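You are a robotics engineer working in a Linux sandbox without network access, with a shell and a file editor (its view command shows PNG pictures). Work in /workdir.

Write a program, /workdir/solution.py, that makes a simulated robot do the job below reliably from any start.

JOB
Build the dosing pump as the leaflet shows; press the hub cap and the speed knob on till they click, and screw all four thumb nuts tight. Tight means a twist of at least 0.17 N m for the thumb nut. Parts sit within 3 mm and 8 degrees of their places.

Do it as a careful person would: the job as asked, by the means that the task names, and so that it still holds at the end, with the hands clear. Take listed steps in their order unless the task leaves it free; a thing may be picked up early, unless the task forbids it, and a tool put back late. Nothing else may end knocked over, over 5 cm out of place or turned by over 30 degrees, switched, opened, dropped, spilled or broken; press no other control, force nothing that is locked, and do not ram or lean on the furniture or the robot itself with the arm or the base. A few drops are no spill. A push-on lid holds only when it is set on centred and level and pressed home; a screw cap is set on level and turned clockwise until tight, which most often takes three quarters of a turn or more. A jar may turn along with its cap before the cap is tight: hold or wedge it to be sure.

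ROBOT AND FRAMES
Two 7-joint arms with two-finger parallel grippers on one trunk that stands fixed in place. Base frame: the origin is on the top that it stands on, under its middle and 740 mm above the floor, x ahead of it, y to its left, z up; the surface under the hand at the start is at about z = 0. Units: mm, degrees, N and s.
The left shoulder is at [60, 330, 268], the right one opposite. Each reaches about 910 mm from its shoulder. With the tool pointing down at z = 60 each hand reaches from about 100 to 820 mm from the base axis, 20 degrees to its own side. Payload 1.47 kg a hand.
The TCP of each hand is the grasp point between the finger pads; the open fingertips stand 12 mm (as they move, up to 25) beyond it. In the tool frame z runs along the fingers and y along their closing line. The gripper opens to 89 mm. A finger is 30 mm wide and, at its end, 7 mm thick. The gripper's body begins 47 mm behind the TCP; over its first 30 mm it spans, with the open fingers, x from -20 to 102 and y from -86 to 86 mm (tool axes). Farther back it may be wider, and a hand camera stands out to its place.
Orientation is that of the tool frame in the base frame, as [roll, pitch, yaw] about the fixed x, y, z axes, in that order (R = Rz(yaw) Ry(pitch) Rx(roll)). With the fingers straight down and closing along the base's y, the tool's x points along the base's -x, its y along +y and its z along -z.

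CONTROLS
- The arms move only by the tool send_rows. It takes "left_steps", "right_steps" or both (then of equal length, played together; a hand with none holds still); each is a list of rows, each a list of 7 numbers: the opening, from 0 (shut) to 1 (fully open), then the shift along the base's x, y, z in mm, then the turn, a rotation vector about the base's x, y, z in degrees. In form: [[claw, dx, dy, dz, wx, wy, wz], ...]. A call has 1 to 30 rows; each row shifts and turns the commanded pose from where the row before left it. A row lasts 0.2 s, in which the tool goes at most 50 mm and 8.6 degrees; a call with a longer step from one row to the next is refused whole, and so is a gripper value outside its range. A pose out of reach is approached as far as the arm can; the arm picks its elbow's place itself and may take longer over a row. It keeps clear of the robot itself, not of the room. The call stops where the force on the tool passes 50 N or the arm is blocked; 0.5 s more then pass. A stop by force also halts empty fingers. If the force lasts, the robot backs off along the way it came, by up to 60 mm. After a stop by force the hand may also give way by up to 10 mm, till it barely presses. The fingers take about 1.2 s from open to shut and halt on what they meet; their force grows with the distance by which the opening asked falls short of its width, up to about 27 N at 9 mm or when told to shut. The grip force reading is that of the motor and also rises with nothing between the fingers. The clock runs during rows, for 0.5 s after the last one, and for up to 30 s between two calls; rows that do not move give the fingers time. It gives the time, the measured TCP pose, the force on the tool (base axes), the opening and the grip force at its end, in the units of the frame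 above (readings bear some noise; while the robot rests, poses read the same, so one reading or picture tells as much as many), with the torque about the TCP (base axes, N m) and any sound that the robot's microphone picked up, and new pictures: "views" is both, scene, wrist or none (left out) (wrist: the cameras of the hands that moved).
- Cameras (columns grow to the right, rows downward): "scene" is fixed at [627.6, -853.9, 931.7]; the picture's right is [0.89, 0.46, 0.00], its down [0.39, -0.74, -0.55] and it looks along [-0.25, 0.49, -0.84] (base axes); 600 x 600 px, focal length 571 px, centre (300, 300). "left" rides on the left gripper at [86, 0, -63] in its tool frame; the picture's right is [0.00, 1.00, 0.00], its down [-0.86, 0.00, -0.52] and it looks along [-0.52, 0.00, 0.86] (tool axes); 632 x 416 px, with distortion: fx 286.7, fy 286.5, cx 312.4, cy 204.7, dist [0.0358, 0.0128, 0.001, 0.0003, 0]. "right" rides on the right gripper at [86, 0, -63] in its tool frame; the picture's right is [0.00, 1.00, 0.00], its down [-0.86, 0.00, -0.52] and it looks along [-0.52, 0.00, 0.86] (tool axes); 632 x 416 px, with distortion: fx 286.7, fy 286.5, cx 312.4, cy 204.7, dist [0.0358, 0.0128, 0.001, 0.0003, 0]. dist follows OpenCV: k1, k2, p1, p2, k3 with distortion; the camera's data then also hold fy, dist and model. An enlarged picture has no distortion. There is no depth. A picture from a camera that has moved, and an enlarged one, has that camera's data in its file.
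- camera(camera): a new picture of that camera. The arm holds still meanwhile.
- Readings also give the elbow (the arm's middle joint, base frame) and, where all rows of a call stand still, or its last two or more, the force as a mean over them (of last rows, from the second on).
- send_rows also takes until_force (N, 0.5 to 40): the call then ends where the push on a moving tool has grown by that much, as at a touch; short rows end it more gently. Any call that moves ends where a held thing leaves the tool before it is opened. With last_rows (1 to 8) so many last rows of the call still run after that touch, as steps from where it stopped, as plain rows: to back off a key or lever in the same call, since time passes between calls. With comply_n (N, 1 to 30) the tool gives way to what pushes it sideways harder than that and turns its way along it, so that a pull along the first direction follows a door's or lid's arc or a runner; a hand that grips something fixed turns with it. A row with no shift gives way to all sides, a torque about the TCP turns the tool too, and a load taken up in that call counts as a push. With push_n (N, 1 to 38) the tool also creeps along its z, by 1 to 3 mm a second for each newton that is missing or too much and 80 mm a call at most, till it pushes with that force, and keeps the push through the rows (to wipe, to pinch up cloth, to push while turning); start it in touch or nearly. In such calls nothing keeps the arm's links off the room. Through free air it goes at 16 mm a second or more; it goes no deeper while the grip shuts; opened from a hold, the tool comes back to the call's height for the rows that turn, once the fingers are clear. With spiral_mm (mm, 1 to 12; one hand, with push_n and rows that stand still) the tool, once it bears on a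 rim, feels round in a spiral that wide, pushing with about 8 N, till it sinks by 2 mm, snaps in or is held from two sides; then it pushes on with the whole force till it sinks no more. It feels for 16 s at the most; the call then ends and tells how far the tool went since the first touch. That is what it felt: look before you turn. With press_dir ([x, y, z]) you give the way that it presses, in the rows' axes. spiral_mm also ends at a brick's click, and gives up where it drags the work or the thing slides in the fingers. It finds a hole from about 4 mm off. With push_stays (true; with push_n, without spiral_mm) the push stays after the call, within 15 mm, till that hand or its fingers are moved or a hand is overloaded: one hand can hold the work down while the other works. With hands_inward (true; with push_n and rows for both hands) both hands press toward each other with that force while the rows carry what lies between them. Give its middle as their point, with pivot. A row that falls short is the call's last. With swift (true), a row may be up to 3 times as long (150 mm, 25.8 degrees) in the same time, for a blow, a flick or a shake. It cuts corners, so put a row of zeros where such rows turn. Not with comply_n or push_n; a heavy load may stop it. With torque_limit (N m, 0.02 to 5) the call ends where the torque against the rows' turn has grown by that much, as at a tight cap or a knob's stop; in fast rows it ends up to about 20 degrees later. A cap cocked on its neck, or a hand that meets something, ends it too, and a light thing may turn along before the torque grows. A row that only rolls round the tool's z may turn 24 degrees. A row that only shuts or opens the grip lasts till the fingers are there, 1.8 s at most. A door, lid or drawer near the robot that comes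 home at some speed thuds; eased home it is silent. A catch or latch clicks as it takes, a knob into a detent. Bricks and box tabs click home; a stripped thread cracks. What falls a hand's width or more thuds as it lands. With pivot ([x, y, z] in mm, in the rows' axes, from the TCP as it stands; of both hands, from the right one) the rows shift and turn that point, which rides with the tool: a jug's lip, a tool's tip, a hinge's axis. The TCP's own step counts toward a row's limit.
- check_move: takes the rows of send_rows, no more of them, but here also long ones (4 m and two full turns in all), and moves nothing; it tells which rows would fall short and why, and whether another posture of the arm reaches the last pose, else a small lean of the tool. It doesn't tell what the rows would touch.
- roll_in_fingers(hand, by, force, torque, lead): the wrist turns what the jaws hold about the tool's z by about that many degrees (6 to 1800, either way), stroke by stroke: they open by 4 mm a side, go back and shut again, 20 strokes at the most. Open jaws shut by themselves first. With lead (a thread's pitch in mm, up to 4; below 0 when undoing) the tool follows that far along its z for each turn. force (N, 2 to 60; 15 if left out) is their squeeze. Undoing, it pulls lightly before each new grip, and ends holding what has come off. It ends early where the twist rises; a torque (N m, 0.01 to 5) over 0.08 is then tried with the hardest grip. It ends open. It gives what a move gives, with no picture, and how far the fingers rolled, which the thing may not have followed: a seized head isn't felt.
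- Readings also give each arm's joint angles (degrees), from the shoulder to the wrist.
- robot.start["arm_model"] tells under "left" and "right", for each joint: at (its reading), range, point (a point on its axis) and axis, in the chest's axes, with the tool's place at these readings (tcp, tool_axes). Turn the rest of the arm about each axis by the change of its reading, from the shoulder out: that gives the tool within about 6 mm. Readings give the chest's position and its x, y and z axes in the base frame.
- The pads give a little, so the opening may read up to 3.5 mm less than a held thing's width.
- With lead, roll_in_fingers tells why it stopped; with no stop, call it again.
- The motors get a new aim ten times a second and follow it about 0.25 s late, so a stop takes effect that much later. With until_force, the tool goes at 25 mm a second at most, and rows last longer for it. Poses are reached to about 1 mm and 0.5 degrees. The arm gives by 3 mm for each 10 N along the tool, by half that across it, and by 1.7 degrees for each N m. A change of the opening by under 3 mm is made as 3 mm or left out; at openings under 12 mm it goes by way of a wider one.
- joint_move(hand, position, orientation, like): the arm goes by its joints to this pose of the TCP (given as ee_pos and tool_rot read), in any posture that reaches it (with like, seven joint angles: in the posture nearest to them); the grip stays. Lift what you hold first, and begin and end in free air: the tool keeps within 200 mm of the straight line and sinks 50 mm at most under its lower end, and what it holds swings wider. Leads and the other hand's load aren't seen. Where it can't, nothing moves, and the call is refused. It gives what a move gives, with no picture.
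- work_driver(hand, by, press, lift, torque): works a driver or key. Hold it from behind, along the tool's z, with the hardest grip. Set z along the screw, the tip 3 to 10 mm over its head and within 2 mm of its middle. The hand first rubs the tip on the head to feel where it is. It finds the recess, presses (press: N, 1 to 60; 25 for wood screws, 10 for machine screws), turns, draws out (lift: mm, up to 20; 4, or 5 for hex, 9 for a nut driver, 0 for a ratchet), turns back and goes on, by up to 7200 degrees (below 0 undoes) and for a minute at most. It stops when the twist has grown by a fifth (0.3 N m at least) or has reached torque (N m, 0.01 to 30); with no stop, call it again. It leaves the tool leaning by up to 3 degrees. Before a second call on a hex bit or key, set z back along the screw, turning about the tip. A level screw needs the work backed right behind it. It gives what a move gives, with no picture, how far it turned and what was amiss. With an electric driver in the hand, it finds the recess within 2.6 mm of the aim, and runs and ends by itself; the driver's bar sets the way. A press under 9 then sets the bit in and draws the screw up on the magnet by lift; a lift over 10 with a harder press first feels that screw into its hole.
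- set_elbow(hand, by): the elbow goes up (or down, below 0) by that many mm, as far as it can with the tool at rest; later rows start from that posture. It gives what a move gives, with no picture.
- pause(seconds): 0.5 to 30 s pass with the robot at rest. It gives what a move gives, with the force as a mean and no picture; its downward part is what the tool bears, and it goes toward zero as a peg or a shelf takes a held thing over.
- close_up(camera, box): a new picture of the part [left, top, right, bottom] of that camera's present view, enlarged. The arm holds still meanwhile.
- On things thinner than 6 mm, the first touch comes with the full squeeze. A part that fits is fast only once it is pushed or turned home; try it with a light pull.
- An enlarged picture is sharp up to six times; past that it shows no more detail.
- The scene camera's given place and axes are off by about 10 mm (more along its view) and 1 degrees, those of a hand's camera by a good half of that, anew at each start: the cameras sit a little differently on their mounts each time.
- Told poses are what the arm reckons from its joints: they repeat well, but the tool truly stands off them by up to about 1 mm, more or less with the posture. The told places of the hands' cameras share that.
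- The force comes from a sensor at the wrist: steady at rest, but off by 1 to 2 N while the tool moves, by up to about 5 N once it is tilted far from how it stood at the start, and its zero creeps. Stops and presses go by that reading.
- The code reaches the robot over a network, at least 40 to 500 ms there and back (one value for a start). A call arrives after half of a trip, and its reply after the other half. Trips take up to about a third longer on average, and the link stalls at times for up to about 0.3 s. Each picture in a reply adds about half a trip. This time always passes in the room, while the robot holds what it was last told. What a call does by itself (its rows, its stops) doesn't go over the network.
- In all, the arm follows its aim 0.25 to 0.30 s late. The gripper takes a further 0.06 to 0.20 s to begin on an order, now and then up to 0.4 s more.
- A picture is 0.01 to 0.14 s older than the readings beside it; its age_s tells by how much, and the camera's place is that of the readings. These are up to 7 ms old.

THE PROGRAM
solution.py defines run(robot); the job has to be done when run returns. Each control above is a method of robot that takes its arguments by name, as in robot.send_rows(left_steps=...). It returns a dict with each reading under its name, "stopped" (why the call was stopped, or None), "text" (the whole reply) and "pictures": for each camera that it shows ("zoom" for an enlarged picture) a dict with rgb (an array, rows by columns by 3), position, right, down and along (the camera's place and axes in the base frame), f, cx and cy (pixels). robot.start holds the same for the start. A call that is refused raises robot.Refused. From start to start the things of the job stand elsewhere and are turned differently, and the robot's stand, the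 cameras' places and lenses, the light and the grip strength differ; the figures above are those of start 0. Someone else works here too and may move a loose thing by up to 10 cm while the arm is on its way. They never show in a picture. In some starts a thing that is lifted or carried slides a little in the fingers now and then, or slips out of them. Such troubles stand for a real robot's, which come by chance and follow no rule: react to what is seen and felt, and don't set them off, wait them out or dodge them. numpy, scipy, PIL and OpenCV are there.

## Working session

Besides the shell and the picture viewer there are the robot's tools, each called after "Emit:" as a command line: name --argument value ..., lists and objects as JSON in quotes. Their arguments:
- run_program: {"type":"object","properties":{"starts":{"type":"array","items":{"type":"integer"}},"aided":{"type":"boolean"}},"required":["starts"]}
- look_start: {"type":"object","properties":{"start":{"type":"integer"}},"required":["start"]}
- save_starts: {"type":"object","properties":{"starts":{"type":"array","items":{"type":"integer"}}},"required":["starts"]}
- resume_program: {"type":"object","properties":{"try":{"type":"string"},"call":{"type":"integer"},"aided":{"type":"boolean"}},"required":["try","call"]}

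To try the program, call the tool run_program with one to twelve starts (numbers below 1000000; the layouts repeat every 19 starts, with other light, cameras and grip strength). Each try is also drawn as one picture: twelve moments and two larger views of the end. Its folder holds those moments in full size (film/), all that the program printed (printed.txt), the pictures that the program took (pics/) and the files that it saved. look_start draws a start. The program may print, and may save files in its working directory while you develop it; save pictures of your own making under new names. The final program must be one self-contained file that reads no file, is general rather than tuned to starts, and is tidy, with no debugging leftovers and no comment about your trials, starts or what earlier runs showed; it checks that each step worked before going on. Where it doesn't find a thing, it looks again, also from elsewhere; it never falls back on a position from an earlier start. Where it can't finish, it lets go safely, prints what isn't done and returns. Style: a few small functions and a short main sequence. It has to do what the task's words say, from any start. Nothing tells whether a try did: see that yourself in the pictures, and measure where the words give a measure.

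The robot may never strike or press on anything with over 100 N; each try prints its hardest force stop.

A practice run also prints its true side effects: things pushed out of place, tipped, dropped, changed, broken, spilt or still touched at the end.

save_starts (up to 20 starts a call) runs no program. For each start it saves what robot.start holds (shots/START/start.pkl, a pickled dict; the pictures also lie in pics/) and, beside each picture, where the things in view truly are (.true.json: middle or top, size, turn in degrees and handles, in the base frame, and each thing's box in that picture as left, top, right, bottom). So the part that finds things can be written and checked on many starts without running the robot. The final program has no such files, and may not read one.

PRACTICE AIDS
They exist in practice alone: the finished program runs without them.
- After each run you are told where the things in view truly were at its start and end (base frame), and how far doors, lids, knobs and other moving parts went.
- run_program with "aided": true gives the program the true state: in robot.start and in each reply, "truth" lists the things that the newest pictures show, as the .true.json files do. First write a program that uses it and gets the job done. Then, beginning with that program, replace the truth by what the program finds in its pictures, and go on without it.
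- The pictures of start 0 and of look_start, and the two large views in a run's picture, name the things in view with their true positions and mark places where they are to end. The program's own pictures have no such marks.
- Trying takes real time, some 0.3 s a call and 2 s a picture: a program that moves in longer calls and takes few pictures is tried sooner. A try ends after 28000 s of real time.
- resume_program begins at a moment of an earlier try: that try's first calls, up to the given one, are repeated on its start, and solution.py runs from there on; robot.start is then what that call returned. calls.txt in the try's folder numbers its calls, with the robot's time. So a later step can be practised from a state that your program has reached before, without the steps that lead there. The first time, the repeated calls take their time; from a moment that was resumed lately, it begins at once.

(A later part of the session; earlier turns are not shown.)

```bash
cd /workdir && sed -n 1,520p w/pump.py
```

```text
"""Builds the dosing pump with the right arm, guided by the camera on its hand.

Each part is a small geometric model that is fitted to the edges in the pictures: where it lies,
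how it sits in the fingers, and whether it has reached its seat. Units are mm, degrees and N.
"""
import itertools
from contextlib import suppress
from dataclasses import dataclass
from functools import lru_cache

import cv2
import numpy as np
from numpy.linalg import det, inv, norm
from scipy.optimize import least_squares
from scipy.spatial import ConvexHull
from scipy.spatial.transform import Rotation


class Trouble(Exception):
    """A step did not work."""


class Lost(Trouble):
    """A part is nowhere to be seen."""


class OutOfReach(Trouble):
    """The hand has no free way to where it should go."""


# ---------------------------------------------------------------- poses (4 x 4 matrices)

X, Y, Z = np.eye(3)


def frame(position=(0, 0, 0), turn=(0, 0, 0)):
    pose = np.eye(4)
    pose[:3, :3] = Rotation.from_rotvec(np.array(turn, float), degrees=True).as_matrix()
    pose[:3, 3] = position
    return pose


def at(x=0, y=0, z=0, yaw=0):
    return frame((x, y, z), yaw * Z)


def apply(pose, points):
    return np.asarray(points, float) @ pose[:3, :3].T + pose[:3, 3]


def nudged(pose, shift=(0, 0, 0), turn=(0, 0, 0)):
    """The pose shifted, and turned about its own origin, along the base's axes."""
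    return frame(pose[:3, 3] + shift, turn) @ frame(-pose[:3, 3]) @ pose


def turn_between(start, end):
    return Rotation.from_matrix(end[:3, :3] @ start[:3, :3].T).as_rotvec(degrees=True)


def move_between(start, end):
    return np.r_[(end - start)[:3, 3], turn_between(start, end)]


def heading(vector):
    return np.degrees(np.arctan2(vector[1], vector[0]))


def polar(radius, angle, z=0):
    return np.array([radius * np.cos(np.radians(angle)), radius * np.sin(np.radians(angle)), z])


def wrap(angle, period=360):
    return (angle + period / 2) % period - period / 2


def lean(pose):
    return np.degrees(np.arccos(np.clip(pose[2, 2], -1, 1)))


def unit(vectors):
    return vectors / (norm(vectors, axis=-1, keepdims=True) + 1e-12)


def cheapest(options):
    """Options that begin with their cost, in order and without the hopeless ones."""
    return sorted((option for option in options if option[0] < 40), key=lambda option: option[0])


# ---------------------------------------------------------------- shapes

def circle(radius, z=0, x=0, y=0):
    count = 24 if radius < 6 else 40
    return np.array([polar(radius, angle, z) + (x, y, 0) for angle in np.arange(count) * 360 / count])


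def lathe(*profile, x=0, y=0):
    return np.vstack([circle(radius, z, x, y) for radius, z in profile])


def rectangle(xs, ys, z):
    return np.array([(xs[i], ys[j], z) for i, j in ((0, 0), (1, 0), (1, 1), (0, 1))], float)


def box(xs, ys, zs):
    return np.vstack([rectangle(xs, ys, z) for z in zs])


def rounded_square(half, radius, z):
    return np.array([polar((half - radius) * 2 ** .5, corner, z) + polar(radius, corner + step)
                     for corner in (45, 135, 225, 315) for step in (-45, -27, -9, 9, 27, 45)])


def triangle(side, tip, z):
    """A triangle with cut corners, from the distances of its sides and tips; one tip is at +x."""
    half = (2 * side - tip) / 3 ** .5
    return np.vstack([apply(at(yaw=yaw), [(tip, -half, z), (tip, half, z)]) for yaw in (0, 120, 240)])


def ball(points):
    middle = (points.min(0) + points.max(0)) / 2
    return middle, norm(points - middle, axis=1).max()


def surface_points(hull, spacing):
    """Points spread over a convex hull."""
    points = []
    for corners in hull.points[hull.simplices]:
        count = int(np.ceil(norm(corners - np.roll(corners, 1, 0), axis=1).max() / spacing))
        shares = [(i, j, count - i - j) for i in range(count + 1) for j in range(count + 1 - i)]
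        points.append(np.array(shares) @ corners / count)
    points = np.vstack([hull.points] + points)
    return points[np.unique((points / spacing * 1.5).round(), axis=0, return_index=True)[1]]


class Shape:
    """Convex solids, and closed rims that lie on their top or bottom faces."""

    def __init__(self, solids, top_rims=(), bottom_rims=(), spacing=1.0):
        self.corners = np.vstack(solids)
        self.middle, self.radius = ball(self.corners)
        self.balls = [ball(solid) for solid in solids]
        self.planes, self.skins, edges = [], [], []
        for solid in solids:
            hull = ConvexHull(solid)
            self.planes.append(np.unique(hull.equations.round(5), axis=0))
            self.skins.append(surface_points(hull, max(4, 2 * spacing)))
            normals = hull.equations[:, :3]
            for face, (corners, neighbours) in enumerate(zip(hull.simplices, hull.neighbors)):
                for k, other in enumerate(neighbours):
                    bend = normals[face] @ normals[other]
                    if face < other and bend < .9999:
                        ends = solid[np.delete(corners, k)]
                        edges.append((*ends, normals[face], normals[other], bend < .9))
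        for rims, normal in ((top_rims, Z), (bottom_rims, -Z)):
            edges += [(a, b, normal, normal, True) for rim in rims for a, b in zip(rim, np.roll(rim, 1, 0))]
        pieces = []
        for a, b, *faces in edges:
            count = int(np.ceil(norm(b - a) / spacing))
            pieces += [(a + (b - a) * (k + .5) / count, (b - a) / count, *faces) for k in range(count)]
        self.points, self.spans, self.left, self.right, self.sharp = map(np.array, zip(*pieces))

    def hides(self, pose, points, eye):
        """Tells for each point whether the shape stands between it and the eye."""
        points, eye = apply(inv(pose), points), apply(inv(pose), eye)
        hidden, rays = np.zeros(len(points), bool), unit(points - eye)
        for planes, (middle, radius) in zip(self.planes, self.balls):
            near = norm(np.cross(middle - eye, rays), axis=1) < radius
            start = points[near] @ planes[:, :3].T + planes[:, 3] + .25
            rate = planes[:, :3] @ eye + planes[:, 3] + .25 - start + 1e-9
            crossing = -start / rate
            hidden[near] |= np.where(rate < 0, crossing, 0).max(1) < np.where(rate > 0, crossing, 1).min(1)
        return hidden

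    def outline(self, pose, view):
        """The edge pieces that the view shows: their points, directions and lengths."""
        sight = apply(inv(pose), view.eye) - self.points
        left, right = (self.left * sight).sum(1) > 0, (self.right * sight).sum(1) > 0
        drawn = (left != right) | (self.sharp & left)
        points, spans = apply(pose, self.points[drawn]), self.spans[drawn] @ pose[:3, :3].T
        keep = view.shows(points)
        if len(self.planes) > 1:
            keep &= ~self.hides(pose, points, view.eye)
        points, spans = points[keep], spans[keep]
        return points, unit(spans), norm(np.cross(spans, unit(points - view.eye)), axis=1)

    def foot(self, pose):
        return apply(pose, self.corners)[:, 2].min()

    def rested(self, attitude, place):
        """The pose with this attitude in which the shape's middle stands over the place, its foot on it."""
        pose = nudged(attitude, place - apply(attitude, self.middle))
        return nudged(pose, (place[2] - self.foot(pose)) * Z)


# ---------------------------------------------------------------- seeing

def told_pose(picture):
    pose = frame(picture['position'])
    axes = np.column_stack([picture['right'], picture['down'], picture['along']])
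    pose[:3, :3] = Rotation.from_matrix(axes).as_matrix()
    return pose


class View:
    """A picture from a camera at a pose. Screens are the (shape, pose) pairs that hide things in it."""

    def __init__(self, picture, pose, screens=()):
        self.picture, self.pose, self.screens, self.blurred = picture, pose, list(screens), {}
        self.eye = pose[:3, 3]
        self.size = np.array(picture['rgb'].shape[1::-1])
        self.focal, self.centre = picture['f'], np.array([picture['cx'], picture['cy']])

    def remounted(self, mount):
        return View(self.picture, told_pose(self.picture) @ mount, self.screens)

    def stretch(self, flat):
        k1, k2 = self.picture.get('dist', (0, 0))[:2]
        square = np.minimum((flat ** 2).sum(-1, keepdims=True), 3)
        return 1 + k1 * square + k2 * square ** 2

    def project(self, points):
        local = apply(inv(self.pose), points)
        flat = local[..., :2] / np.maximum(local[..., 2:], 1e-3)
        return flat * self.stretch(flat) * self.focal + self.centre

    def rays(self, pixels):
        flat = bent = (np.asarray(pixels, float) - self.centre) / self.focal
        for _ in range(6):
            flat = bent / self.stretch(flat)
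        return unit(flat @ self.pose[:3, :2].T + self.pose[:3, 2])

    def drop(self, rays, z):
        """Where rays from the eye meet the level z."""
        return self.eye + rays * (z - self.eye[2]) / np.minimum(rays[..., 2:], -1e-3)

    def pixel(self, point):
        """The size of a pixel at that point."""
        return max((point - self.eye) @ self.pose[:3, 2], 1) / self.focal

    def inside(self, points):
        pixels = self.project(points)
        return ((pixels > 3) & (pixels < self.size - 3)).all(-1)

    def shows(self, points):
        seen = self.inside(points)
        for shape, pose in self.screens:
            seen[seen] = ~shape.hides(pose, points[seen], self.eye)
        return seen

    def uncovered(self, things, margin):
        """A mask of the picture without what these (shape, pose) pairs cover, grown by a margin in pixels."""
        mask = np.ones(self.size[::-1], np.uint8)
        for shape, pose in things:
            for skin in shape.skins:
                points = apply(pose, skin)
                local = apply(inv(self.pose), points)
                points = points[norm(local[:, :2], axis=1) < 4 * local[:, 2]]
                if len(points) > 2:
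                    cv2.fillConvexPoly(mask, cv2.convexHull(self.project(points).astype(np.int32)), 0)
        return cv2.erode(mask, np.ones((2 * margin + 1,) * 2, np.uint8), borderValue=0)

    def free(self, grid, known=()):
        """1 at those points of a grid that are in the picture and apart from the screens and the known things."""
        mask = self.uncovered([*self.screens, *known], 3)
        return cv2.remap(mask, self.project(grid).astype(np.float32), None, cv2.INTER_NEAREST)

    def sample(self, grid, step):
        """The colours at a two-dimensional grid of points, smoothed to suit their spacing."""
        blur = round(max(.7, .6 * step / self.pixel(grid.reshape(-1, 3).mean(0))) * 3) / 3
        if blur not in self.blurred:
            self.blurred[blur] = cv2.GaussianBlur(self.picture['rgb'].astype(np.float32), (0, 0), blur)
        pixels = (self.project(grid) - .5).astype(np.float32)
        return cv2.remap(self.blurred[blur], pixels, None, cv2.INTER_LINEAR, borderMode=cv2.BORDER_REPLICATE)


def level_grid(centre, half, step):
    """Points on the level of the centre; x runs along the rows, y down the columns."""
    count = int(half / step)
    y, x = np.mgrid[-count:count + 1, -count:count + 1] * step
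    return np.dstack([x, y, 0 * x]) + centre


def edge_field(colours):
    """For each pixel the edge's doubled direction, with a length that levels off at 1."""
    dx, dy = (cv2.Sobel(colours, cv2.CV_32F, *order, scale=1 / 8) for order in ((1, 0), (0, 1)))
    size = np.sqrt((dx * dx + dy * dy).sum(2, keepdims=True))
    return np.dstack([(dy * dy - dx * dx).sum(2), -2 * (dx * dy).sum(2)]) / (size * (size + 8) + 1e-6)


def correlate(edges, cells, directions, lengths, count):
    """Slides an outline, given in cells from its middle, over an edge field; gives the best score and shift."""
    angles = 2 * np.arctan2(directions[:, 1], directions[:, 0])
    cells = np.clip(cells.round().astype(int) + count, 0, 2 * count)
    template = np.zeros((2 * count + 1, 2 * count + 1, 2), np.float32)
    np.add.at(template, (cells[:, 1], cells[:, 0]), np.c_[np.cos(angles), np.sin(angles)] * lengths[:, None])
    scores = cv2.matchTemplate(edges, template, cv2.TM_CCORR) / np.sqrt(lengths.sum() + 1)
    _, score, _, cell = cv2.minMaxLoc(scores)
    return score, np.append(np.array(cell) - len(scores) // 2, 0)


def search(shape, guesses, view, reach):
    """Slides each guessed pose sideways over the picture; gives the slid poses, the best match first."""
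    centre = apply(guesses[0], shape.middle)
    step = max(view.pixel(centre), (min(shape.radius, 30) + reach) / 130)
    half = 1.4 * shape.radius
    edges = edge_field(view.sample(level_grid(centre, half + reach, step), step))
    matches = []
    for guess in guesses:
        points, directions, lengths = shape.outline(guess, view)
        flat, ahead = (view.drop(p - view.eye, centre[2]) - centre for p in (points, points + directions))
        score, shift = correlate(edges, flat[:, :2] / step, ahead - flat, lengths, int(half / step))
        matches.append((score, nudged(guess, shift * step)))
    return [pose for _, pose in sorted(matches, key=lambda match: -match[0])]


def edges_across(view, points, normals, reach):
    """The offsets and strengths of the picture's edges along a short line through each point."""
    step = max(view.pixel(points.mean(0)), reach / 10)
    count = int(np.ceil(reach / step)) + 3
    offsets = np.arange(-count, count + 1) * step
    colours = view.sample(points[:, None] + offsets[:, None] * normals[:, None], step)
    slope = norm(colours[:, 2:] - colours[:, :-2], axis=2) / 2
    before, here, after = slope[:, :-2], slope[:, 1:-1], slope[:, 2:]
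    peak = (here >= before) & (here > after)
    fine = np.where(peak, (after - before) / (2 * (2 * here - before - after) + 1e-6), 0)
    return offsets[2:-2] + fine * step, peak * here ** 2 / (here ** 2 + 16), step


@dataclass
class Fit:
    pose: np.ndarray
    share: float = 0  # how much of the expected outline was found
    spread: float = 0  # the same, with all directions in the picture counting alike
    length: float = 0  # how long that outline is

    @property
    def merit(self):
        return self.spread * self.length ** .25


def refine(shape, pose, views, leeway, reach=1.5):
    """Fits the pose to the edges. Leeway holds the likely shifts and turns as rows of six numbers."""
    leeway = np.diag(leeway) if np.ndim(leeway) == 1 else np.array(leeway)
    total = np.zeros(len(leeway))
    for span in (reach, reach / 2, .5, .3):
        middle, pieces = apply(pose, shape.middle), []
        for view in views:
            points, directions, lengths = shape.outline(pose, view)
            if len(points) > 5:
                normals = unit(np.cross(directions, points - view.eye))
                rates = np.c_[normals, np.radians(np.cross(points - middle, normals))] @ leeway.T
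                edges = edges_across(view, points, normals, 2 * span)
                pieces.append((rates, unit(normals @ view.pose[:3, :2]), lengths, *edges))
        if not pieces:
            return Fit(pose)
        change = np.zeros(len(leeway))
        for _ in range(6):
            matrix, pull, found, expected = np.eye(len(leeway)), -total, 0, 0
            for rates, across, lengths, offsets, strengths, step in pieces:
                width = max(span / 2, .7 * step)
                near = strengths * np.exp(-.5 * ((offsets - (rates @ change)[:, None]) / width) ** 2)
                aim = (near * offsets).sum(1) / (near.sum(1) + 1e-9)
                weights = near.max(1) * lengths
                found, expected = found + across.T * weights @ across, expected + across.T * lengths @ across
                matrix = matrix + rates.T * weights @ rates / width ** 2 / 8
                pull = pull + rates.T @ (aim * weights) / width ** 2 / 8
            change = np.linalg.solve(matrix, pull)
        total += change
        move = change @ leeway
        pose = frame(middle + move[:3], move[3:]) @ frame(-middle) @ pose
    spread = np.sqrt(abs(det(found)) / det(expected + 2 * np.eye(2)))
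    return Fit(pose, found.trace() / expected.trace(), spread, expected.trace())


def locate(shape, guesses, view, reach, leeway, tries=6):
    """The best fit that any of the guessed poses leads to; shaken once, lest it cling to a shadow's edge."""
    fits = [refine(shape, pose, [view], leeway) for pose in search(shape, guesses, view, reach)[:tries]]
    best = max(fits, key=lambda fit: fit.merit)
    fits += [refine(shape, nudged(best.pose, polar(2.2, angle)), [view], leeway) for angle in range(0, 360, 60)]
    return max(fits, key=lambda fit: fit.merit)

# ---------------------------------------------------------------- the pump; a part's origin is at its foot

DECK, SHAFT_TOP, STUD_TOP, DIAL_TOP = 62, 112, 138, 76  # heights on the motor, whose origin is under the shaft
DIAL_X, SLOT_X, BOARD = 94, 17.85, 12
PITCH, TIGHT = 1, .24  # of a thumb nut: mm a turn, and N m with a margin over the 0.17 asked for
STUDS = [(40, 40), (-40, 40), (-40, -40), (40, -40)]
TRAY_HOLES = [(-75, -15), (-25, -15), (25, -15)]
PIN_PLACES = [tuple(polar(21, angle)[:2]) for angle in (90, 210, 330)]


def stud(x=0, y=0):
    return lathe((3, 120), (3, STUD_TOP - 1), (2, STUD_TOP), x=x, y=y)


def disc(height, bore, through):
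    top, foot = ([triangle(4.6, 7.05, z)] + [circle(bore, z, x, y) for x, y in PIN_PLACES] for z in (height, 0))
    return Shape([lathe((28.9, 0), (28.9, height))], top, foot if through else foot[:1])


def plate(height):
    return np.vstack([rounded_square(49.9, 6, z) for z in (0, height)])


def stud_holes(z):
    return [circle(3.65, z, x, y) for x, y in STUDS]


def slot_rim(x):
    half = [(4.85, -50), (4.85, -46.1), (7.85, -46.1), (7.85, -39.6), (4.85, -39.6), (4.85, -31)]
    return np.array([(x + dx, y, 56) for dx, y in half + [(-dx, y) for dx, y in half[::-1]]])


def barb(*profile):
    return apply(frame((0, 0, 12.2), 90 * X), lathe(*profile))


TICKS = [apply(at(DIAL_X, 0, DECK, angle), rectangle((17.85, 22.15), (-.5, .5), 0)) for angle in range(-30, 211, 30)]
MARKS = [rectangle((x - 8.1, x + 8.1), (-58.6, -51.4), DECK) for x in (-18, 18)]
DIAL_SHAFT = lathe((3, DECK), (3, DIAL_TOP - 1), (2, DIAL_TOP), x=DIAL_X)
DRIVE_SHAFT = np.vstack([triangle(4, 6.7, DECK), triangle(4, 6.7, SHAFT_TOP - .4), triangle(3.65, 6.5, SHAFT_TOP)])
MOTOR = Shape([box((-63.5, 123.5), (-61, 61), (0, DECK)), DRIVE_SHAFT, DIAL_SHAFT]
              + [lathe((3, DECK), (3, STUD_TOP), x=x, y=y) for x, y in STUDS], TICKS + MARKS, spacing=2)
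LANDMARKS = Shape([stud(x, y) for x, y in STUDS] + [DIAL_SHAFT], TICKS + MARKS)
DIAL = Shape([DIAL_SHAFT], TICKS)
SHAFT = Shape([DRIVE_SHAFT])
WASHER = Shape([lathe((14.45, 0), (15.05, .6), (15.05, 3.4), (14.45, 4))], [circle(7.75, 4)], [circle(7.75, 0)])
DRIVE, KEEPER = disc(9, 4.45, False), disc(7, 4.75, True)
PIN = Shape([lathe((2.8, 0), (4, 1.2), (4, 34.8), (2.8, 36))])
ROLLER = Shape([lathe((8.4, 0), (9, .6), (9, 19.4), (8.4, 20))], [circle(5, 20)], [circle(5, 0)])
CAP = Shape([lathe((10.5, 0), (11, .5), (11, 12), (10, 13))], [], [circle(7.3, 0)])
HOUSING = Shape([plate(56)], [circle(33.5, 56), slot_rim(-SLOT_X), slot_rim(SLOT_X)] + stud_holes(56),
                [circle(33.5, 0)] + stud_holes(0), spacing=2)
FITTING = Shape([box((-8.8, 8.8), (-5.6, 5.6), (.3, 28.9)), box((-4, 4), (5.6, 11.7), (0, 29)),
                 box((-6.8, 6.8), (11.7, 16.4), (.3, 28.9)), barb((3.3, 5.6), (3.3, 10.8)),
                 barb((4.3, 10.8), (3.3, 15.7)), barb((4.3, 15.7), (2.9, 21.8))])
COVER = Shape([plate(5), lathe((11, 5), (11, 18.8), (9.7, 20))], stud_holes(5), spacing=2)
NUT = Shape([lathe((12.5, 5.5), (12.5, 15.25), (11.9, 16)), lathe((6, 0), (6, 5.5))], [circle(4, 16)], [circle(4, 0)])
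KNOB = Shape([lathe((14, 0), (14, 16.5), (12.5, 18))], [], [circle(3.6, 0)])
TRAY = Shape([box((-115, 115), (-105, 105), (0, BOARD))], spacing=4)
STANDS = Shape([box((x - half, x + half), (37, 73), (BOARD, 20)) for x, half in ((-75, 18), (0, 18), (70, 5))]
               + [lathe((5, BOARD - 1), (5, BOARD), x=x, y=y) for x, y in TRAY_HOLES], spacing=2)
MAT = Shape([box((-90, 90), (-120, 120), (0, BOARD))], spacing=4)
LEAFLET = Shape([np.vstack([rectangle((-212, 212), (0, 160), 0), rectangle((-212, 212), (150, 160), 260)])], spacing=8)


# ---------------------------------------------------------------- the robot and its room

BASE = np.array([60., -330., 0.])  # the right arm's foot
TABLE = at(yaw=-45)  # x runs along the table's front edge, y toward the wall
TRUNK = Shape([lathe((52, 0), (52, 95)), box((-120, 73), (-30, 30), (90, 112)), lathe((20, 100), (14, 700))], spacing=6)
ARM_FOOT = Shape([lathe((65, 0), (65, 12)), lathe((48, 12), (48, 170)), box((-100, 0), (-30, 30), (0, 80))], spacing=6)
WALL = Shape([box((0, 1100), (520, 540), (0, 700))], spacing=20)


def on_table(points):
    along, back, _ = np.moveaxis(apply(inv(TABLE), points), -1, 0)
    return (abs(along - 545) < 565) & (abs(back - 65) < 365) & (norm((points - BASE)[..., :2], axis=-1) < 860)


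def finger_reach(width):
    """How far the fingertips stand beyond the TCP at this opening."""
    return np.sqrt(55 ** 2 - (width / 2 - 9) ** 2) - 29.9


@lru_cache
def fingers(width):
    """The fingers and their links in the tool's frame, a little oversize."""
    tip, inner = finger_reach(width) + 1.5, width / 2 - .7
    one = [np.vstack([rectangle((-17, 17), (inner, inner + thick), tip - back) for back, thick in ((0, 9), (46, 20))]),
           np.vstack([rectangle((-20, 20), (inner, inner + thick), tip - back) for back, thick in ((38, 40), (90, 60))])]
    return Shape(one + [solid * (1, -1, 1) for solid in one], spacing=8)


# ---------------------------------------------------------------- finding things in the overview pictures

OVERVIEW_MIDDLE, OVERVIEW_HALF = np.array([350., -335., 0.]), 620


def raised_points(views):
    """Features above the table that two views share, once each is redrawn on a plane that leans like the leaflet."""
    sift, features, points = cv2.SIFT_create(1200, contrastThreshold=.025), [], []
    grid = apply(TABLE @ frame((430, 310, 90), 60 * X), level_grid(0 * Z, 400, 1.2)[125:-165])
    for view in views:
        grey = cv2.cvtColor(view.sample(grid, 1.2), cv2.COLOR_RGB2GRAY).astype(np.uint8)
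        keys, looks = sift.detectAndCompute(grey, view.free(grid))
        if keys:
            columns, rows = np.round([key.pt for key in keys]).astype(int).T
            features.append((view.eye, unit(grid[rows, columns] - view.eye), unit(looks)))
    for (eye, rays, looks), (other_eye, other_rays, other_looks) in itertools.combinations(features, 2):
        baseline, likeness = other_eye - eye, looks @ other_looks.T
        partners = other_rays[likeness.argmax(1)]
        normals = np.cross(rays, partners)
        depths = (np.cross(baseline, partners) * normals).sum(1) / ((normals ** 2).sum(1) + 1e-9)
        meeting = (abs((unit(np.cross(rays, baseline)) * partners).sum(1)) < .025) & (depths > 120)
        points += [point for point in (eye + rays * depths[:, None])[meeting & (likeness.max(1) > .88)] if 15 < point[2] < 265]
    points = np.reshape(points, (-1, 3))
    return points[np.unique((points / (20, 20, 200)).round(), axis=0, return_index=True)[1]]


def find_leaflet(views):
    """The leaflet's pose: the leaning plane that holds the most raised features."""
    points, planes = raised_points(views), []
    for yaw in range(-90, 1):
        along, back, up = apply(at(yaw=-yaw), points).T
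        feet = back - up * np.tan(np.radians(30))
        planes += [(along[abs(feet - foot) < 5], yaw, foot) for foot in feet]
    along, yaw, foot = max(planes, key=lambda plane: len(plane[0]), default=((), 0, 0))
    if len(along) < 10:
        raise Trouble('the leaflet was not found')
    guesses = [at(yaw=yaw) @ at(np.median(along) + shift, foot) for shift in range(-140, 141, 10)]
    return max((refine(LEAFLET, guess, views, [6, 3, 0, 0, 0, 1], 5) for guess in guesses),
               key=lambda fit: fit.share * fit.length).pose


def mosaic(views, known, z, step, measure):
    """A measure of the colours in all views, laid onto the level z, without what the known things cover."""
    grid = level_grid(OVERVIEW_MIDDLE + z * Z, OVERVIEW_HALF, step)
    total, weights = 0, 1e-4
    for view in views:
```

```bash
cd /workdir && sed -n 520,930p w/pump.py
```

```text
    for view in views:
        weight = (view.free(grid, known) * unit(view.eye - grid)[..., 2] ** 12)[..., None]
        total, weights = total + weight * np.atleast_3d(measure(view.sample(grid, step))), weights + weight
    return (total / weights * on_table(grid)[..., None]).astype(np.float32), grid


def find_large(shape, z, foot, views, known, period=360):
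    """The likeliest pose of a large thing, by the edges of its face at the height z over its foot."""
    step = shape.radius / 40
    edges, _ = mosaic(views, known, foot + z, step, edge_field)
    face = shape.sharp & (abs(shape.points[:, 2] - z) < .1)
    matches = []
    for yaw in np.arange(0, period, 3):
        pose = at(yaw=yaw) @ frame(-shape.middle * (1, 1, 0))
        spans = apply(at(yaw=yaw), shape.spans[face])
        score, shift = correlate(edges, apply(pose, shape.points[face])[:, :2] / step, spans, norm(spans, axis=1), 40)
        matches.append((score, nudged(pose, OVERVIEW_MIDDLE + shift * step + foot * Z)))
    return refine(shape, max(matches, key=lambda match: match[0])[1], views, [4, 4, 0, 0, 0, 3], 4).pose


def peaks(score, grid, least, count):
    """The grid's points with the highest scores, at least 22 mm apart."""
    spots = []
    while score.max() > least and len(spots) < count:
        spots.append(grid.reshape(-1, 3)[score.argmax()])
        score = score * (norm(grid - spots[-1], axis=2) > 22)
    return spots


def painted(colours, paint):
    """1 where white-balanced colours have this paint: a range of hues, or None for something small and dark."""
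    hue, saturation, value = cv2.split(cv2.cvtColor(colours.astype(np.float32), cv2.COLOR_RGB2HSV))
    if paint is None:
        surround = cv2.morphologyEx(value, cv2.MORPH_CLOSE, np.ones((31, 31)))
        return ((value < .5 * surround) & (saturation < .35)).astype(np.float32)
    return ((abs(wrap(hue - np.mean(paint))) < np.ptp(paint) / 2) & (saturation > .33) & (value > 25)).astype(np.float32)


def painted_spots(views, known, z, paint, balance):
    share, grid = mosaic(views, known, z, 2, lambda colours: painted(colours * balance, paint))
    return peaks(cv2.GaussianBlur(share, (0, 0), 3), grid, .15, 12)


def outlined_spots(views, known, z):
    """Places with closed outlines that belong to nothing known, the clearest first."""
    edges, grid = mosaic(views, known, z, 1.3, edge_field)
    edges *= np.maximum(1 - .3 / (norm(edges, axis=2, keepdims=True) + 1e-6), 0)
    all_edges, straight = (cv2.GaussianBlur(part, (0, 0), 6) for part in (norm(edges, axis=2), edges))
    return peaks(all_edges - norm(straight, axis=2), grid, .005, 20)


# ---------------------------------------------------------------- the hand

GAP = 3  # between an open finger and the part
WRIST = 300  # behind the TCP
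CLOSE = 125  # nearer than this to its own foot, the arm barely lets the hand come
MAST = 100, 205  # the bearing of the mast from the arm's foot, and the radius at which the wrist passes it
STROKE = 110  # how far a leaning hand can turn close to the arm's foot
SHOULDER = 76, 321  # the radius and height of the place near the shoulder to which the wrist cannot fold


def tool_pose(position, yaw, tilt=0):
    """The fingers point down with the camera behind the yaw's direction; a tilt swings them to its side."""
    return frame(position, yaw * Z) @ frame(turn=(tilt + 180) * Y)


def backed(pose, distance):
    return pose @ at(z=-distance)


def raised(pose, distance):
    return nudged(pose, distance * Z)


def from_foot(pose):
    return norm((pose[:3, 3] - BASE)[:2])


def wrist(pose):
    """Where the wrist is, seen from the arm's foot, and how far it is rolled; 180 is the middle of its range."""
    place = backed(pose, WRIST)[:3, 3] - BASE
    return norm(place[:2]), heading(place), (heading(pose[:, 1]) - 90 - heading(place)) % 360


def steep(pose):
    """Whether the fingers are nearer to level than to upright."""
    return pose[2, 2] > -.7


def strain(pose):
    """How awkward a pose is for the arm. A steep tool must point sideways, or the wrist would hang under it."""
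    radius, _, roll = wrist(pose)
    fold = np.hypot(radius - SHOULDER[0], backed(pose, WRIST)[2, 3] - SHOULDER[1])
    if min(radius, fold) < 100 or steep(pose) and (radius < 300 or abs(roll - 180) < 70):
        return np.inf
    cramped = max(0, 139 - fold, (190 - radius) / 2) / 7 + max(0, CLOSE - from_foot(pose)) / 3
    return (abs(roll - 180) / 130) ** 6 + cramped + max(0, radius - 700) / 7


def at_rest(pose):
    """An upright pose high over the table, on the side of this pose's wrist but away from the trunk."""
    bearing = min(wrist(pose)[1], 50)
    return tool_pose(BASE + polar(420, bearing, 340), bearing + 180)


def hand_boxes(width):
    """The room that the hand takes as it comes in and opens from this width: ranges of x, of |y| and of z."""
    tip, inner, outer = max(finger_reach(width), finger_reach(width + 2 * GAP)), width / 2, width / 2 + GAP
    finger = [(15, 7.5, 0), (8.5, 14, 8), (14, 20, 37), (14, 33, 49), (7, 50, 58)]
    body = [(-20, 20, 0, 52, -220, -47), (0, 102, 0, 24, -220, -47), (-42, 42, 0, 55, -220, -77), (-58, 58, 0, 58, -380, -210)]
    return [(-half, half, inner, outer + thick, -220, tip - back) for half, thick, back in finger] + body


def clearance(points, pose, boxes, ahead=0):
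    """The least sideways gap between the points and the hand as it goes that far ahead along its z."""
    corners = [(x, side * y, z) for *xs, _, y, _, z in boxes for x in xs for side in (-1, 1)]
    if apply(pose, corners)[:, 2].min() < 0:
        return -1
    x, y, z = apply(inv(pose), points).T
    near = (abs(x) < 130) & (abs(y) < 120)
    x, y, z = x[near], abs(y[near]), z[near]
    return min(np.max([x0 - x, x - x1, y0 - y, y - y1], axis=0)[(z > z0) & (z < z1 + ahead)].min(initial=25)
               for x0, x1, y0, y1, z0, z1 in boxes)


def swing(start, goal, height, ramp=.25, spacing=22):
    """Poses from start to goal in which the wrist goes round the arm's foot, and the tool by way of a height."""
    first, last = np.array(wrist(start)), np.array(wrist(goal))
    last[1] = first[1] + wrap(last[1] - first[1])
    _, sweep, roll = last - first
    tipping = turn_between(start, nudged(goal, turn=-(sweep + roll) * Z))
    haste = 2.5 if steep(start) else 1
    turning = abs(sweep + roll) + norm(tipping) * haste
    steps = max(norm((goal - start)[:3, 3]) + 2 * abs(sweep), 5 * turning) / spacing
    stages = np.array([(0, start[2, 3]), (ramp, height), (1 - ramp, height), (1, goal[2, 3])])
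    radii, path = [(0, first[0]), (1, last[0])], []
    if (first[1] - MAST[0]) * (last[1] - MAST[0]) < 0:
        radii[1:1] = sorted((np.clip((MAST[0] + side - first[1]) / sweep, .1, .9), MAST[1]) for side in (-15, 15))
    for a, b in zip(stages, stages[1:]):
        count = int(np.ceil(norm((b - a) * (steps, 1 / spacing))))
        for share, z in np.linspace(a, b, count + 1)[1:]:
            tipped = nudged(start, turn=tipping * min(share * haste, 1))
            pose = nudged(tipped, turn=(sweep + roll) * share * Z)
            place = BASE + polar(np.interp(share, *zip(*radii)), first[1] + sweep * share)
            pose[:3, 3] = (place + WRIST * pose[:3, 2]) * (1, 1, 0) + z * Z
            path.append(pose)
    return path[:-1] + [goal]


class Hand:
    """The right hand and its camera. Its pose is as measured; rows go on from its aim."""

    def __init__(self, robot):
        self.robot, self.claw, self.mount, self.aim, self.heard = robot, 1., np.eye(4), np.eye(4), ''
        self.read(robot.start)
        self.aim, self.idle, self.lens = self.pose, self.force, robot.start['pictures']['right']
        self.camera = inv(self.pose) @ told_pose(self.lens)

    def read(self, reply):
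        """Takes in a reply. A small miss of the aim is mostly the arm's jitter; a large one means it has moved."""
        self.pose = frame(reply['right_ee_pos'])
        self.pose[:3, :3] = Rotation.from_euler('xyz', reply['right_tool_rot'], degrees=True).as_matrix()
        self.width, self.force, self.joints = (reply[f'right_{name}'] for name in ('width', 'ft_force', 'joint angles'))
        self.twist = reply['right_wrist_torque'][2]
        self.heard += str(reply.get('heard') or '')
        miss = move_between(self.aim, self.pose)
        self.aim = nudged(self.aim, *np.split(miss * np.where(abs(miss) > 1.2, 1, .25), 2))
        return reply['stopped']

    def call(self, control, **arguments):
        try:
            return getattr(self.robot, control)(**arguments)
        except self.robot.Refused as refusal:
            raise Trouble(f'the robot refused a move: {refusal}') from refusal

    def rows(self, path, step, turn):
        rows = []
        for start, end in zip([self.aim] + path, path):
            move = move_between(start, end)
            count = int(max(norm(move[:3]) / step, norm(move[3:]) / turn)) + 1
            rows += [[self.claw, *(move / count).tolist()]] * count
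        return rows

    def send(self, rows, **options):
        """Plays the rows; gives the reason if they were stopped."""
        for first in range(0, len(rows), 30):
            for row in rows[first:first + 30]:
                self.aim = nudged(self.aim, row[1:4], row[4:])
            stopped = self.read(self.call('send_rows', right_steps=rows[first:first + 30], **options))
            if stopped and 'left the tool' in stopped:
                raise Trouble('the part has slipped out of the fingers')
            if stopped:
                return stopped
        return None

    def stay(self, count, **options):
        return self.send([[self.claw] + [0.] * 6] * count, **options)

    def follow(self, path, step=48):
        stopped = self.send(self.rows(path, step, 8.4))
        if not stopped and 1.5 < abs(move_between(self.pose, path[-1])).max() < 12:
            stopped = self.send(self.rows(path[-1:], step, 8.4))
        if stopped or abs(move_between(self.pose, path[-1])).max() > 5:
            raise Trouble(f'the arm {stopped or "fell short"}')
        self.idle = self.force

    def lift(self, distance):
        """Goes straight up, or back along the fingers if they reach in toward the arm's foot."""
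        back = backed if self.aim[2, 0] < -.1 and from_foot(self.aim) < 300 else raised
        self.follow([back(self.aim, distance / 4), back(self.aim, distance)], 20)

    def feel(self, goal, step, force):
        """Goes straight to the goal, or until it meets something, and eases off; gives the distance left."""
        stopped = self.send(self.rows([goal], step, 1.5), until_force=force)
        left = norm(self.pose[:3, 3] - goal[:3, 3])
        if not stopped and left > 1.5 and norm(self.force) > 3:
            self.aim = goal
            self.send(self.rows([self.pose], 10, 1.5))
        return left

    def sink(self, z, step, force):
        """Feels straight down to a height; gives the height that is left."""
        self.feel(raised(self.aim, z - self.aim[2, 3]), step, force)
        return self.pose[2, 3] - z

    def ease_in(self, z, force):
        """Presses down toward a height and gives way to where a chamfer pushes it; tells whether it got there."""
        for _ in range(4):
            if self.pose[2, 3] > z:
                self.stay(4, push_n=force)
            if self.pose[2, 3] > z:
                aside = np.subtract(self.force, self.idle) * (1, 1, 0)
                self.send([[self.claw, *(aside * .6 / max(norm(aside), 1)).tolist(), 0., 0., 0.]])
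        return self.pose[2, 3] <= z

    def grip(self, width):
        self.claw = float(np.clip(width / 88.8, 0, 1))
        self.stay(2)

    def roll(self, turns, torque):
        """Screws down what is between the fingers and leaves them open; tells whether it has come tight."""
        left = turns * 360
        while left > 30:
            reply = self.call('roll_in_fingers', hand='right', by=min(left, 1800), force=20, torque=torque, lead=PITCH)
            self.read(reply)
            self.aim, self.claw, left = self.pose, self.width / 88.8, left - reply['fingers rolled']
            if 'rose to the torque' in reply['text'] or reply['fingers rolled'] < 20:
                return 'rose to the torque' in reply['text']
        return False

    def wind(self, width, lowest, torque):
        """Does the same in leaning strokes, for where the wrist has no room to roll upright."""
        place, snug = self.pose[:3, 3], False
        for stroke in range(32):
            tcp = np.append(place[:2], max(place[2] - stroke * PITCH * STROKE / 360, lowest) + 2)
            start = tool_pose(tcp, heading(place - BASE) + 180 + STROKE / 2, -10)
            self.grip(width + 8)
            self.follow([start])
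            self.grip(0 if snug else width - 6)
            for turned in np.arange(1, STROKE / 2, 1.5) if snug else ():
                self.send(self.rows([nudged(start, turn=-turned * Z)], 10, 8))
                if self.twist > torque:
                    self.grip(width + 8)
                    return True
            snug = not snug and self.send(self.rows([nudged(start, turn=-STROKE * Z)], 10, 8), torque_limit=torque / 2)
        self.grip(width + 8)
        return False

    def keep_posture(self):
        """Keeps the elbow and the wrist up, away from the table; tells whether they are."""
        if abs(self.joints[2]) > 25:
            with suppress(Trouble):
                self.read(self.call('set_elbow', hand='right', by=100))
        return abs(self.joints[2]) < 80 and not (steep(self.pose) and self.joints[5] < 10)

    def unwind(self):
        """Goes up and takes a plain posture, in which the wrist can roll far either way."""
        rest = at_rest(self.pose)
        with suppress(Trouble):
            self.lift(max(300 - self.pose[2, 3], 0))
        with suppress(Trouble):
            if self.pose[2, 3] > 180:
                self.follow(swing(self.aim, rest, rest[2, 3])[::-2][::-1])
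        with suppress(Trouble):
            angles = Rotation.from_matrix(rest[:3, :3]).as_euler('xyz', degrees=True)
            self.read(self.call('joint_move', hand='right', position=rest[:3, 3].tolist(), orientation=angles.tolist(),
                                like=[float(wrist(rest)[1]), -10, 0, 110, 0, 80, 0]))
        self.aim = self.pose

    def reaches(self, path, onward):
        rows = self.rows([*path[::-1 - len(path) // 25][::-1], *onward], 2000, 170)
        return 'short' not in self.call('check_move', right_steps=rows)['text']

    def foresee(self, pose, screens=()):
        """The view that the camera would have from this pose of the tool."""
        return View(self.lens, pose @ self.camera @ self.mount, screens)

    def look(self, point=None, radius=None, screens=()):
        """A new picture, enlarged around a point if one is given."""
        if point is None:
            picture = self.call('camera', camera='right')['pictures']['right']
        else:
            whole = self.foresee(self.pose)
            half = np.clip(radius / whole.pixel(point), 36, 200)
            middle = np.clip(whole.project(point), half, whole.size - half)
            area = [int(value) for value in (*(middle - half), *(middle + half))]
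            picture = self.call('close_up', camera='right', box=area)['pictures']['zoom']
        return View(picture, told_pose(picture) @ self.mount, [(fingers(round(self.width)), self.pose), *screens])


def park_left_arm(robot):
    place, rows = np.array(robot.start['left_ee_pos'], float), []
    for goal in (np.array([*place[:2], max(place[2], 400)]), np.array([230, 170, 560])):
        count = int(norm(goal - place) / 45) + 1
        rows += [[1., *((goal - place) / count).tolist(), 0., 0., 0.]] * count
        place = goal
    robot.send_rows(left_steps=rows)


# ---------------------------------------------------------------- the kinds of parts and how they are gripped

ROUND, THIRDS = range(0, 360, 15), range(0, 360, 120)


@dataclass
class Grip:
    pose: np.ndarray  # of the tool, in the part's frame
    width: float
    cost: float = 0
    tipping: float = 0  # how far the hand tilts on before it sets the part down again
    hold: np.ndarray = None  # the part's pose in the tool's frame, if the fingers turn it as they close


def grips(width, tips, yaws=(0,), offsets=((0, 0),), cost=0):
    """Grips from above with the fingertips at these heights; those listed first are preferred."""
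    return [Grip(at(yaw=yaw) @ tool_pose((x, y, tip + finger_reach(width)), 0), width, cost + .4 * i + .3 * j)
            for i, tip in enumerate(tips) for j, (x, y) in enumerate(offsets) for yaw in yaws]


@dataclass(eq=False)
class Kind:
    name: str
    shape: Shape
    grips: list
    turns: tuple = ROUND  # the turns about its axis that leave it looking the same
    paint: tuple = ()  # its range of hues; None for black
    count: int = 1
    two_way: bool = False  # either end may be up
    face: float = 0  # on a large part, the height of the face by which it is found
    stand: float = 0  # the height of its foot where it is laid out
    tray_places: tuple = ()

    @property
    def round(self):
        return self.turns in (ROUND, THIRDS)

    def attitudes(self):
        """The ways in which it can rest on a table."""
        period = 360 // len(self.turns)
        yaws = [0] if self.turns is ROUND else range(0, period, 6)
        tips = [0] if self.two_way or self.face else [0, 180]
        poses = [at(yaw=yaw) @ frame(turn=tip * X) for tip in tips for yaw in yaws]
        if np.ptp(self.shape.corners[:, 2]) > 10 and not self.face:
            sides = [90 * X] if self.turns is ROUND else [-90 * X, 90 * Y, -90 * Y]
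            poses += [at(yaw=yaw) @ frame(turn=side) for side in sides for yaw in range(0, 180 if self.two_way else 360, 10)]
        return poses


@dataclass(eq=False)
class Thing:
    shape: Shape
    pose: np.ndarray
    kind: Kind = None

    @property
    def middle(self):
        return apply(self.pose, self.shape.middle)


BESIDE = ((0, 0), (5, 0), (-5, 0))
DISC_YAWS = range(0, 120, 15)
FITTING_GRIPS = [Grip(tool_pose((0, -10, tip + finger_reach(17.6)), yaw), 17.6, cost)
                 for tip, cost in ((9, 0), (15, .5)) for yaw in (90, 270)]
WALL_GRIPS = [Grip(at(yaw=yaw) @ tool_pose((0, 40, 44 + finger_reach(20)), turn), 20)
              for yaw in (0, 90, 270) for turn in (0, 180)]
YELLOW = (30, 75)

THRUST_WASHER = Kind('thrust washer', WASHER, grips(30, (-.8, .5)), two_way=True, stand=20, tray_places=[(70, 55)])
DRIVE_DISC = Kind('drive disc', DRIVE, grips(58, (0, 1.5), DISC_YAWS), THIRDS, None, stand=20, tray_places=[(-75, 55)])
ROLLER_PIN = Kind('roller pin', PIN, grips(8, (20,), offsets=BESIDE), count=3, two_way=True, stand=4, tray_places=TRAY_HOLES)
YELLOW_ROLLER = Kind('roller', ROLLER, grips(18, (6, 13.5), offsets=BESIDE), paint=YELLOW, count=3, two_way=True)
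KEEPER_DISC = Kind('keeper disc', KEEPER, grips(58, (1.2,), DISC_YAWS), THIRDS, (8, 34), stand=20, tray_places=[(0, 55)])
HUB_CAP = Kind('hub cap', CAP, grips(22, (4,), offsets=BESIDE), paint=(85, 170))
TRACK_HOUSING = Kind('track housing', HOUSING, WALL_GRIPS, (0,), face=56)
INLET = Kind('inlet fitting', FITTING, FITTING_GRIPS, (0,), (185, 235))
OUTLET = Kind('outlet fitting', FITTING, FITTING_GRIPS, (0,), (-20, 12))
PUMP_COVER = Kind('cover', COVER, grips(22, (7,), range(0, 90, 15)), (0, 90, 180, 270), face=5, stand=20)
THUMB_NUT = Kind('thumb nut', NUT, grips(25, (5,), offsets=BESIDE), paint=YELLOW, count=4)
SPEED_KNOB = Kind('speed knob', KNOB, grips(28, (4, 9), offsets=BESIDE), paint=None)
KINDS = [TRACK_HOUSING, PUMP_COVER, KEEPER_DISC, DRIVE_DISC, THRUST_WASHER, ROLLER_PIN,
         HUB_CAP, THUMB_NUT, YELLOW_ROLLER, INLET, OUTLET, SPEED_KNOB]


# ---------------------------------------------------------------- the bench: what stands where, and moving among it

class Bench:
    """The things on the table as far as they are known, and the hand that works among them."""

    def __init__(self, robot):
        self.hand = Hand(robot)
        self.room = [Thing(TRUNK, at()), Thing(ARM_FOOT, frame(BASE)), Thing(WALL, TABLE)]
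```

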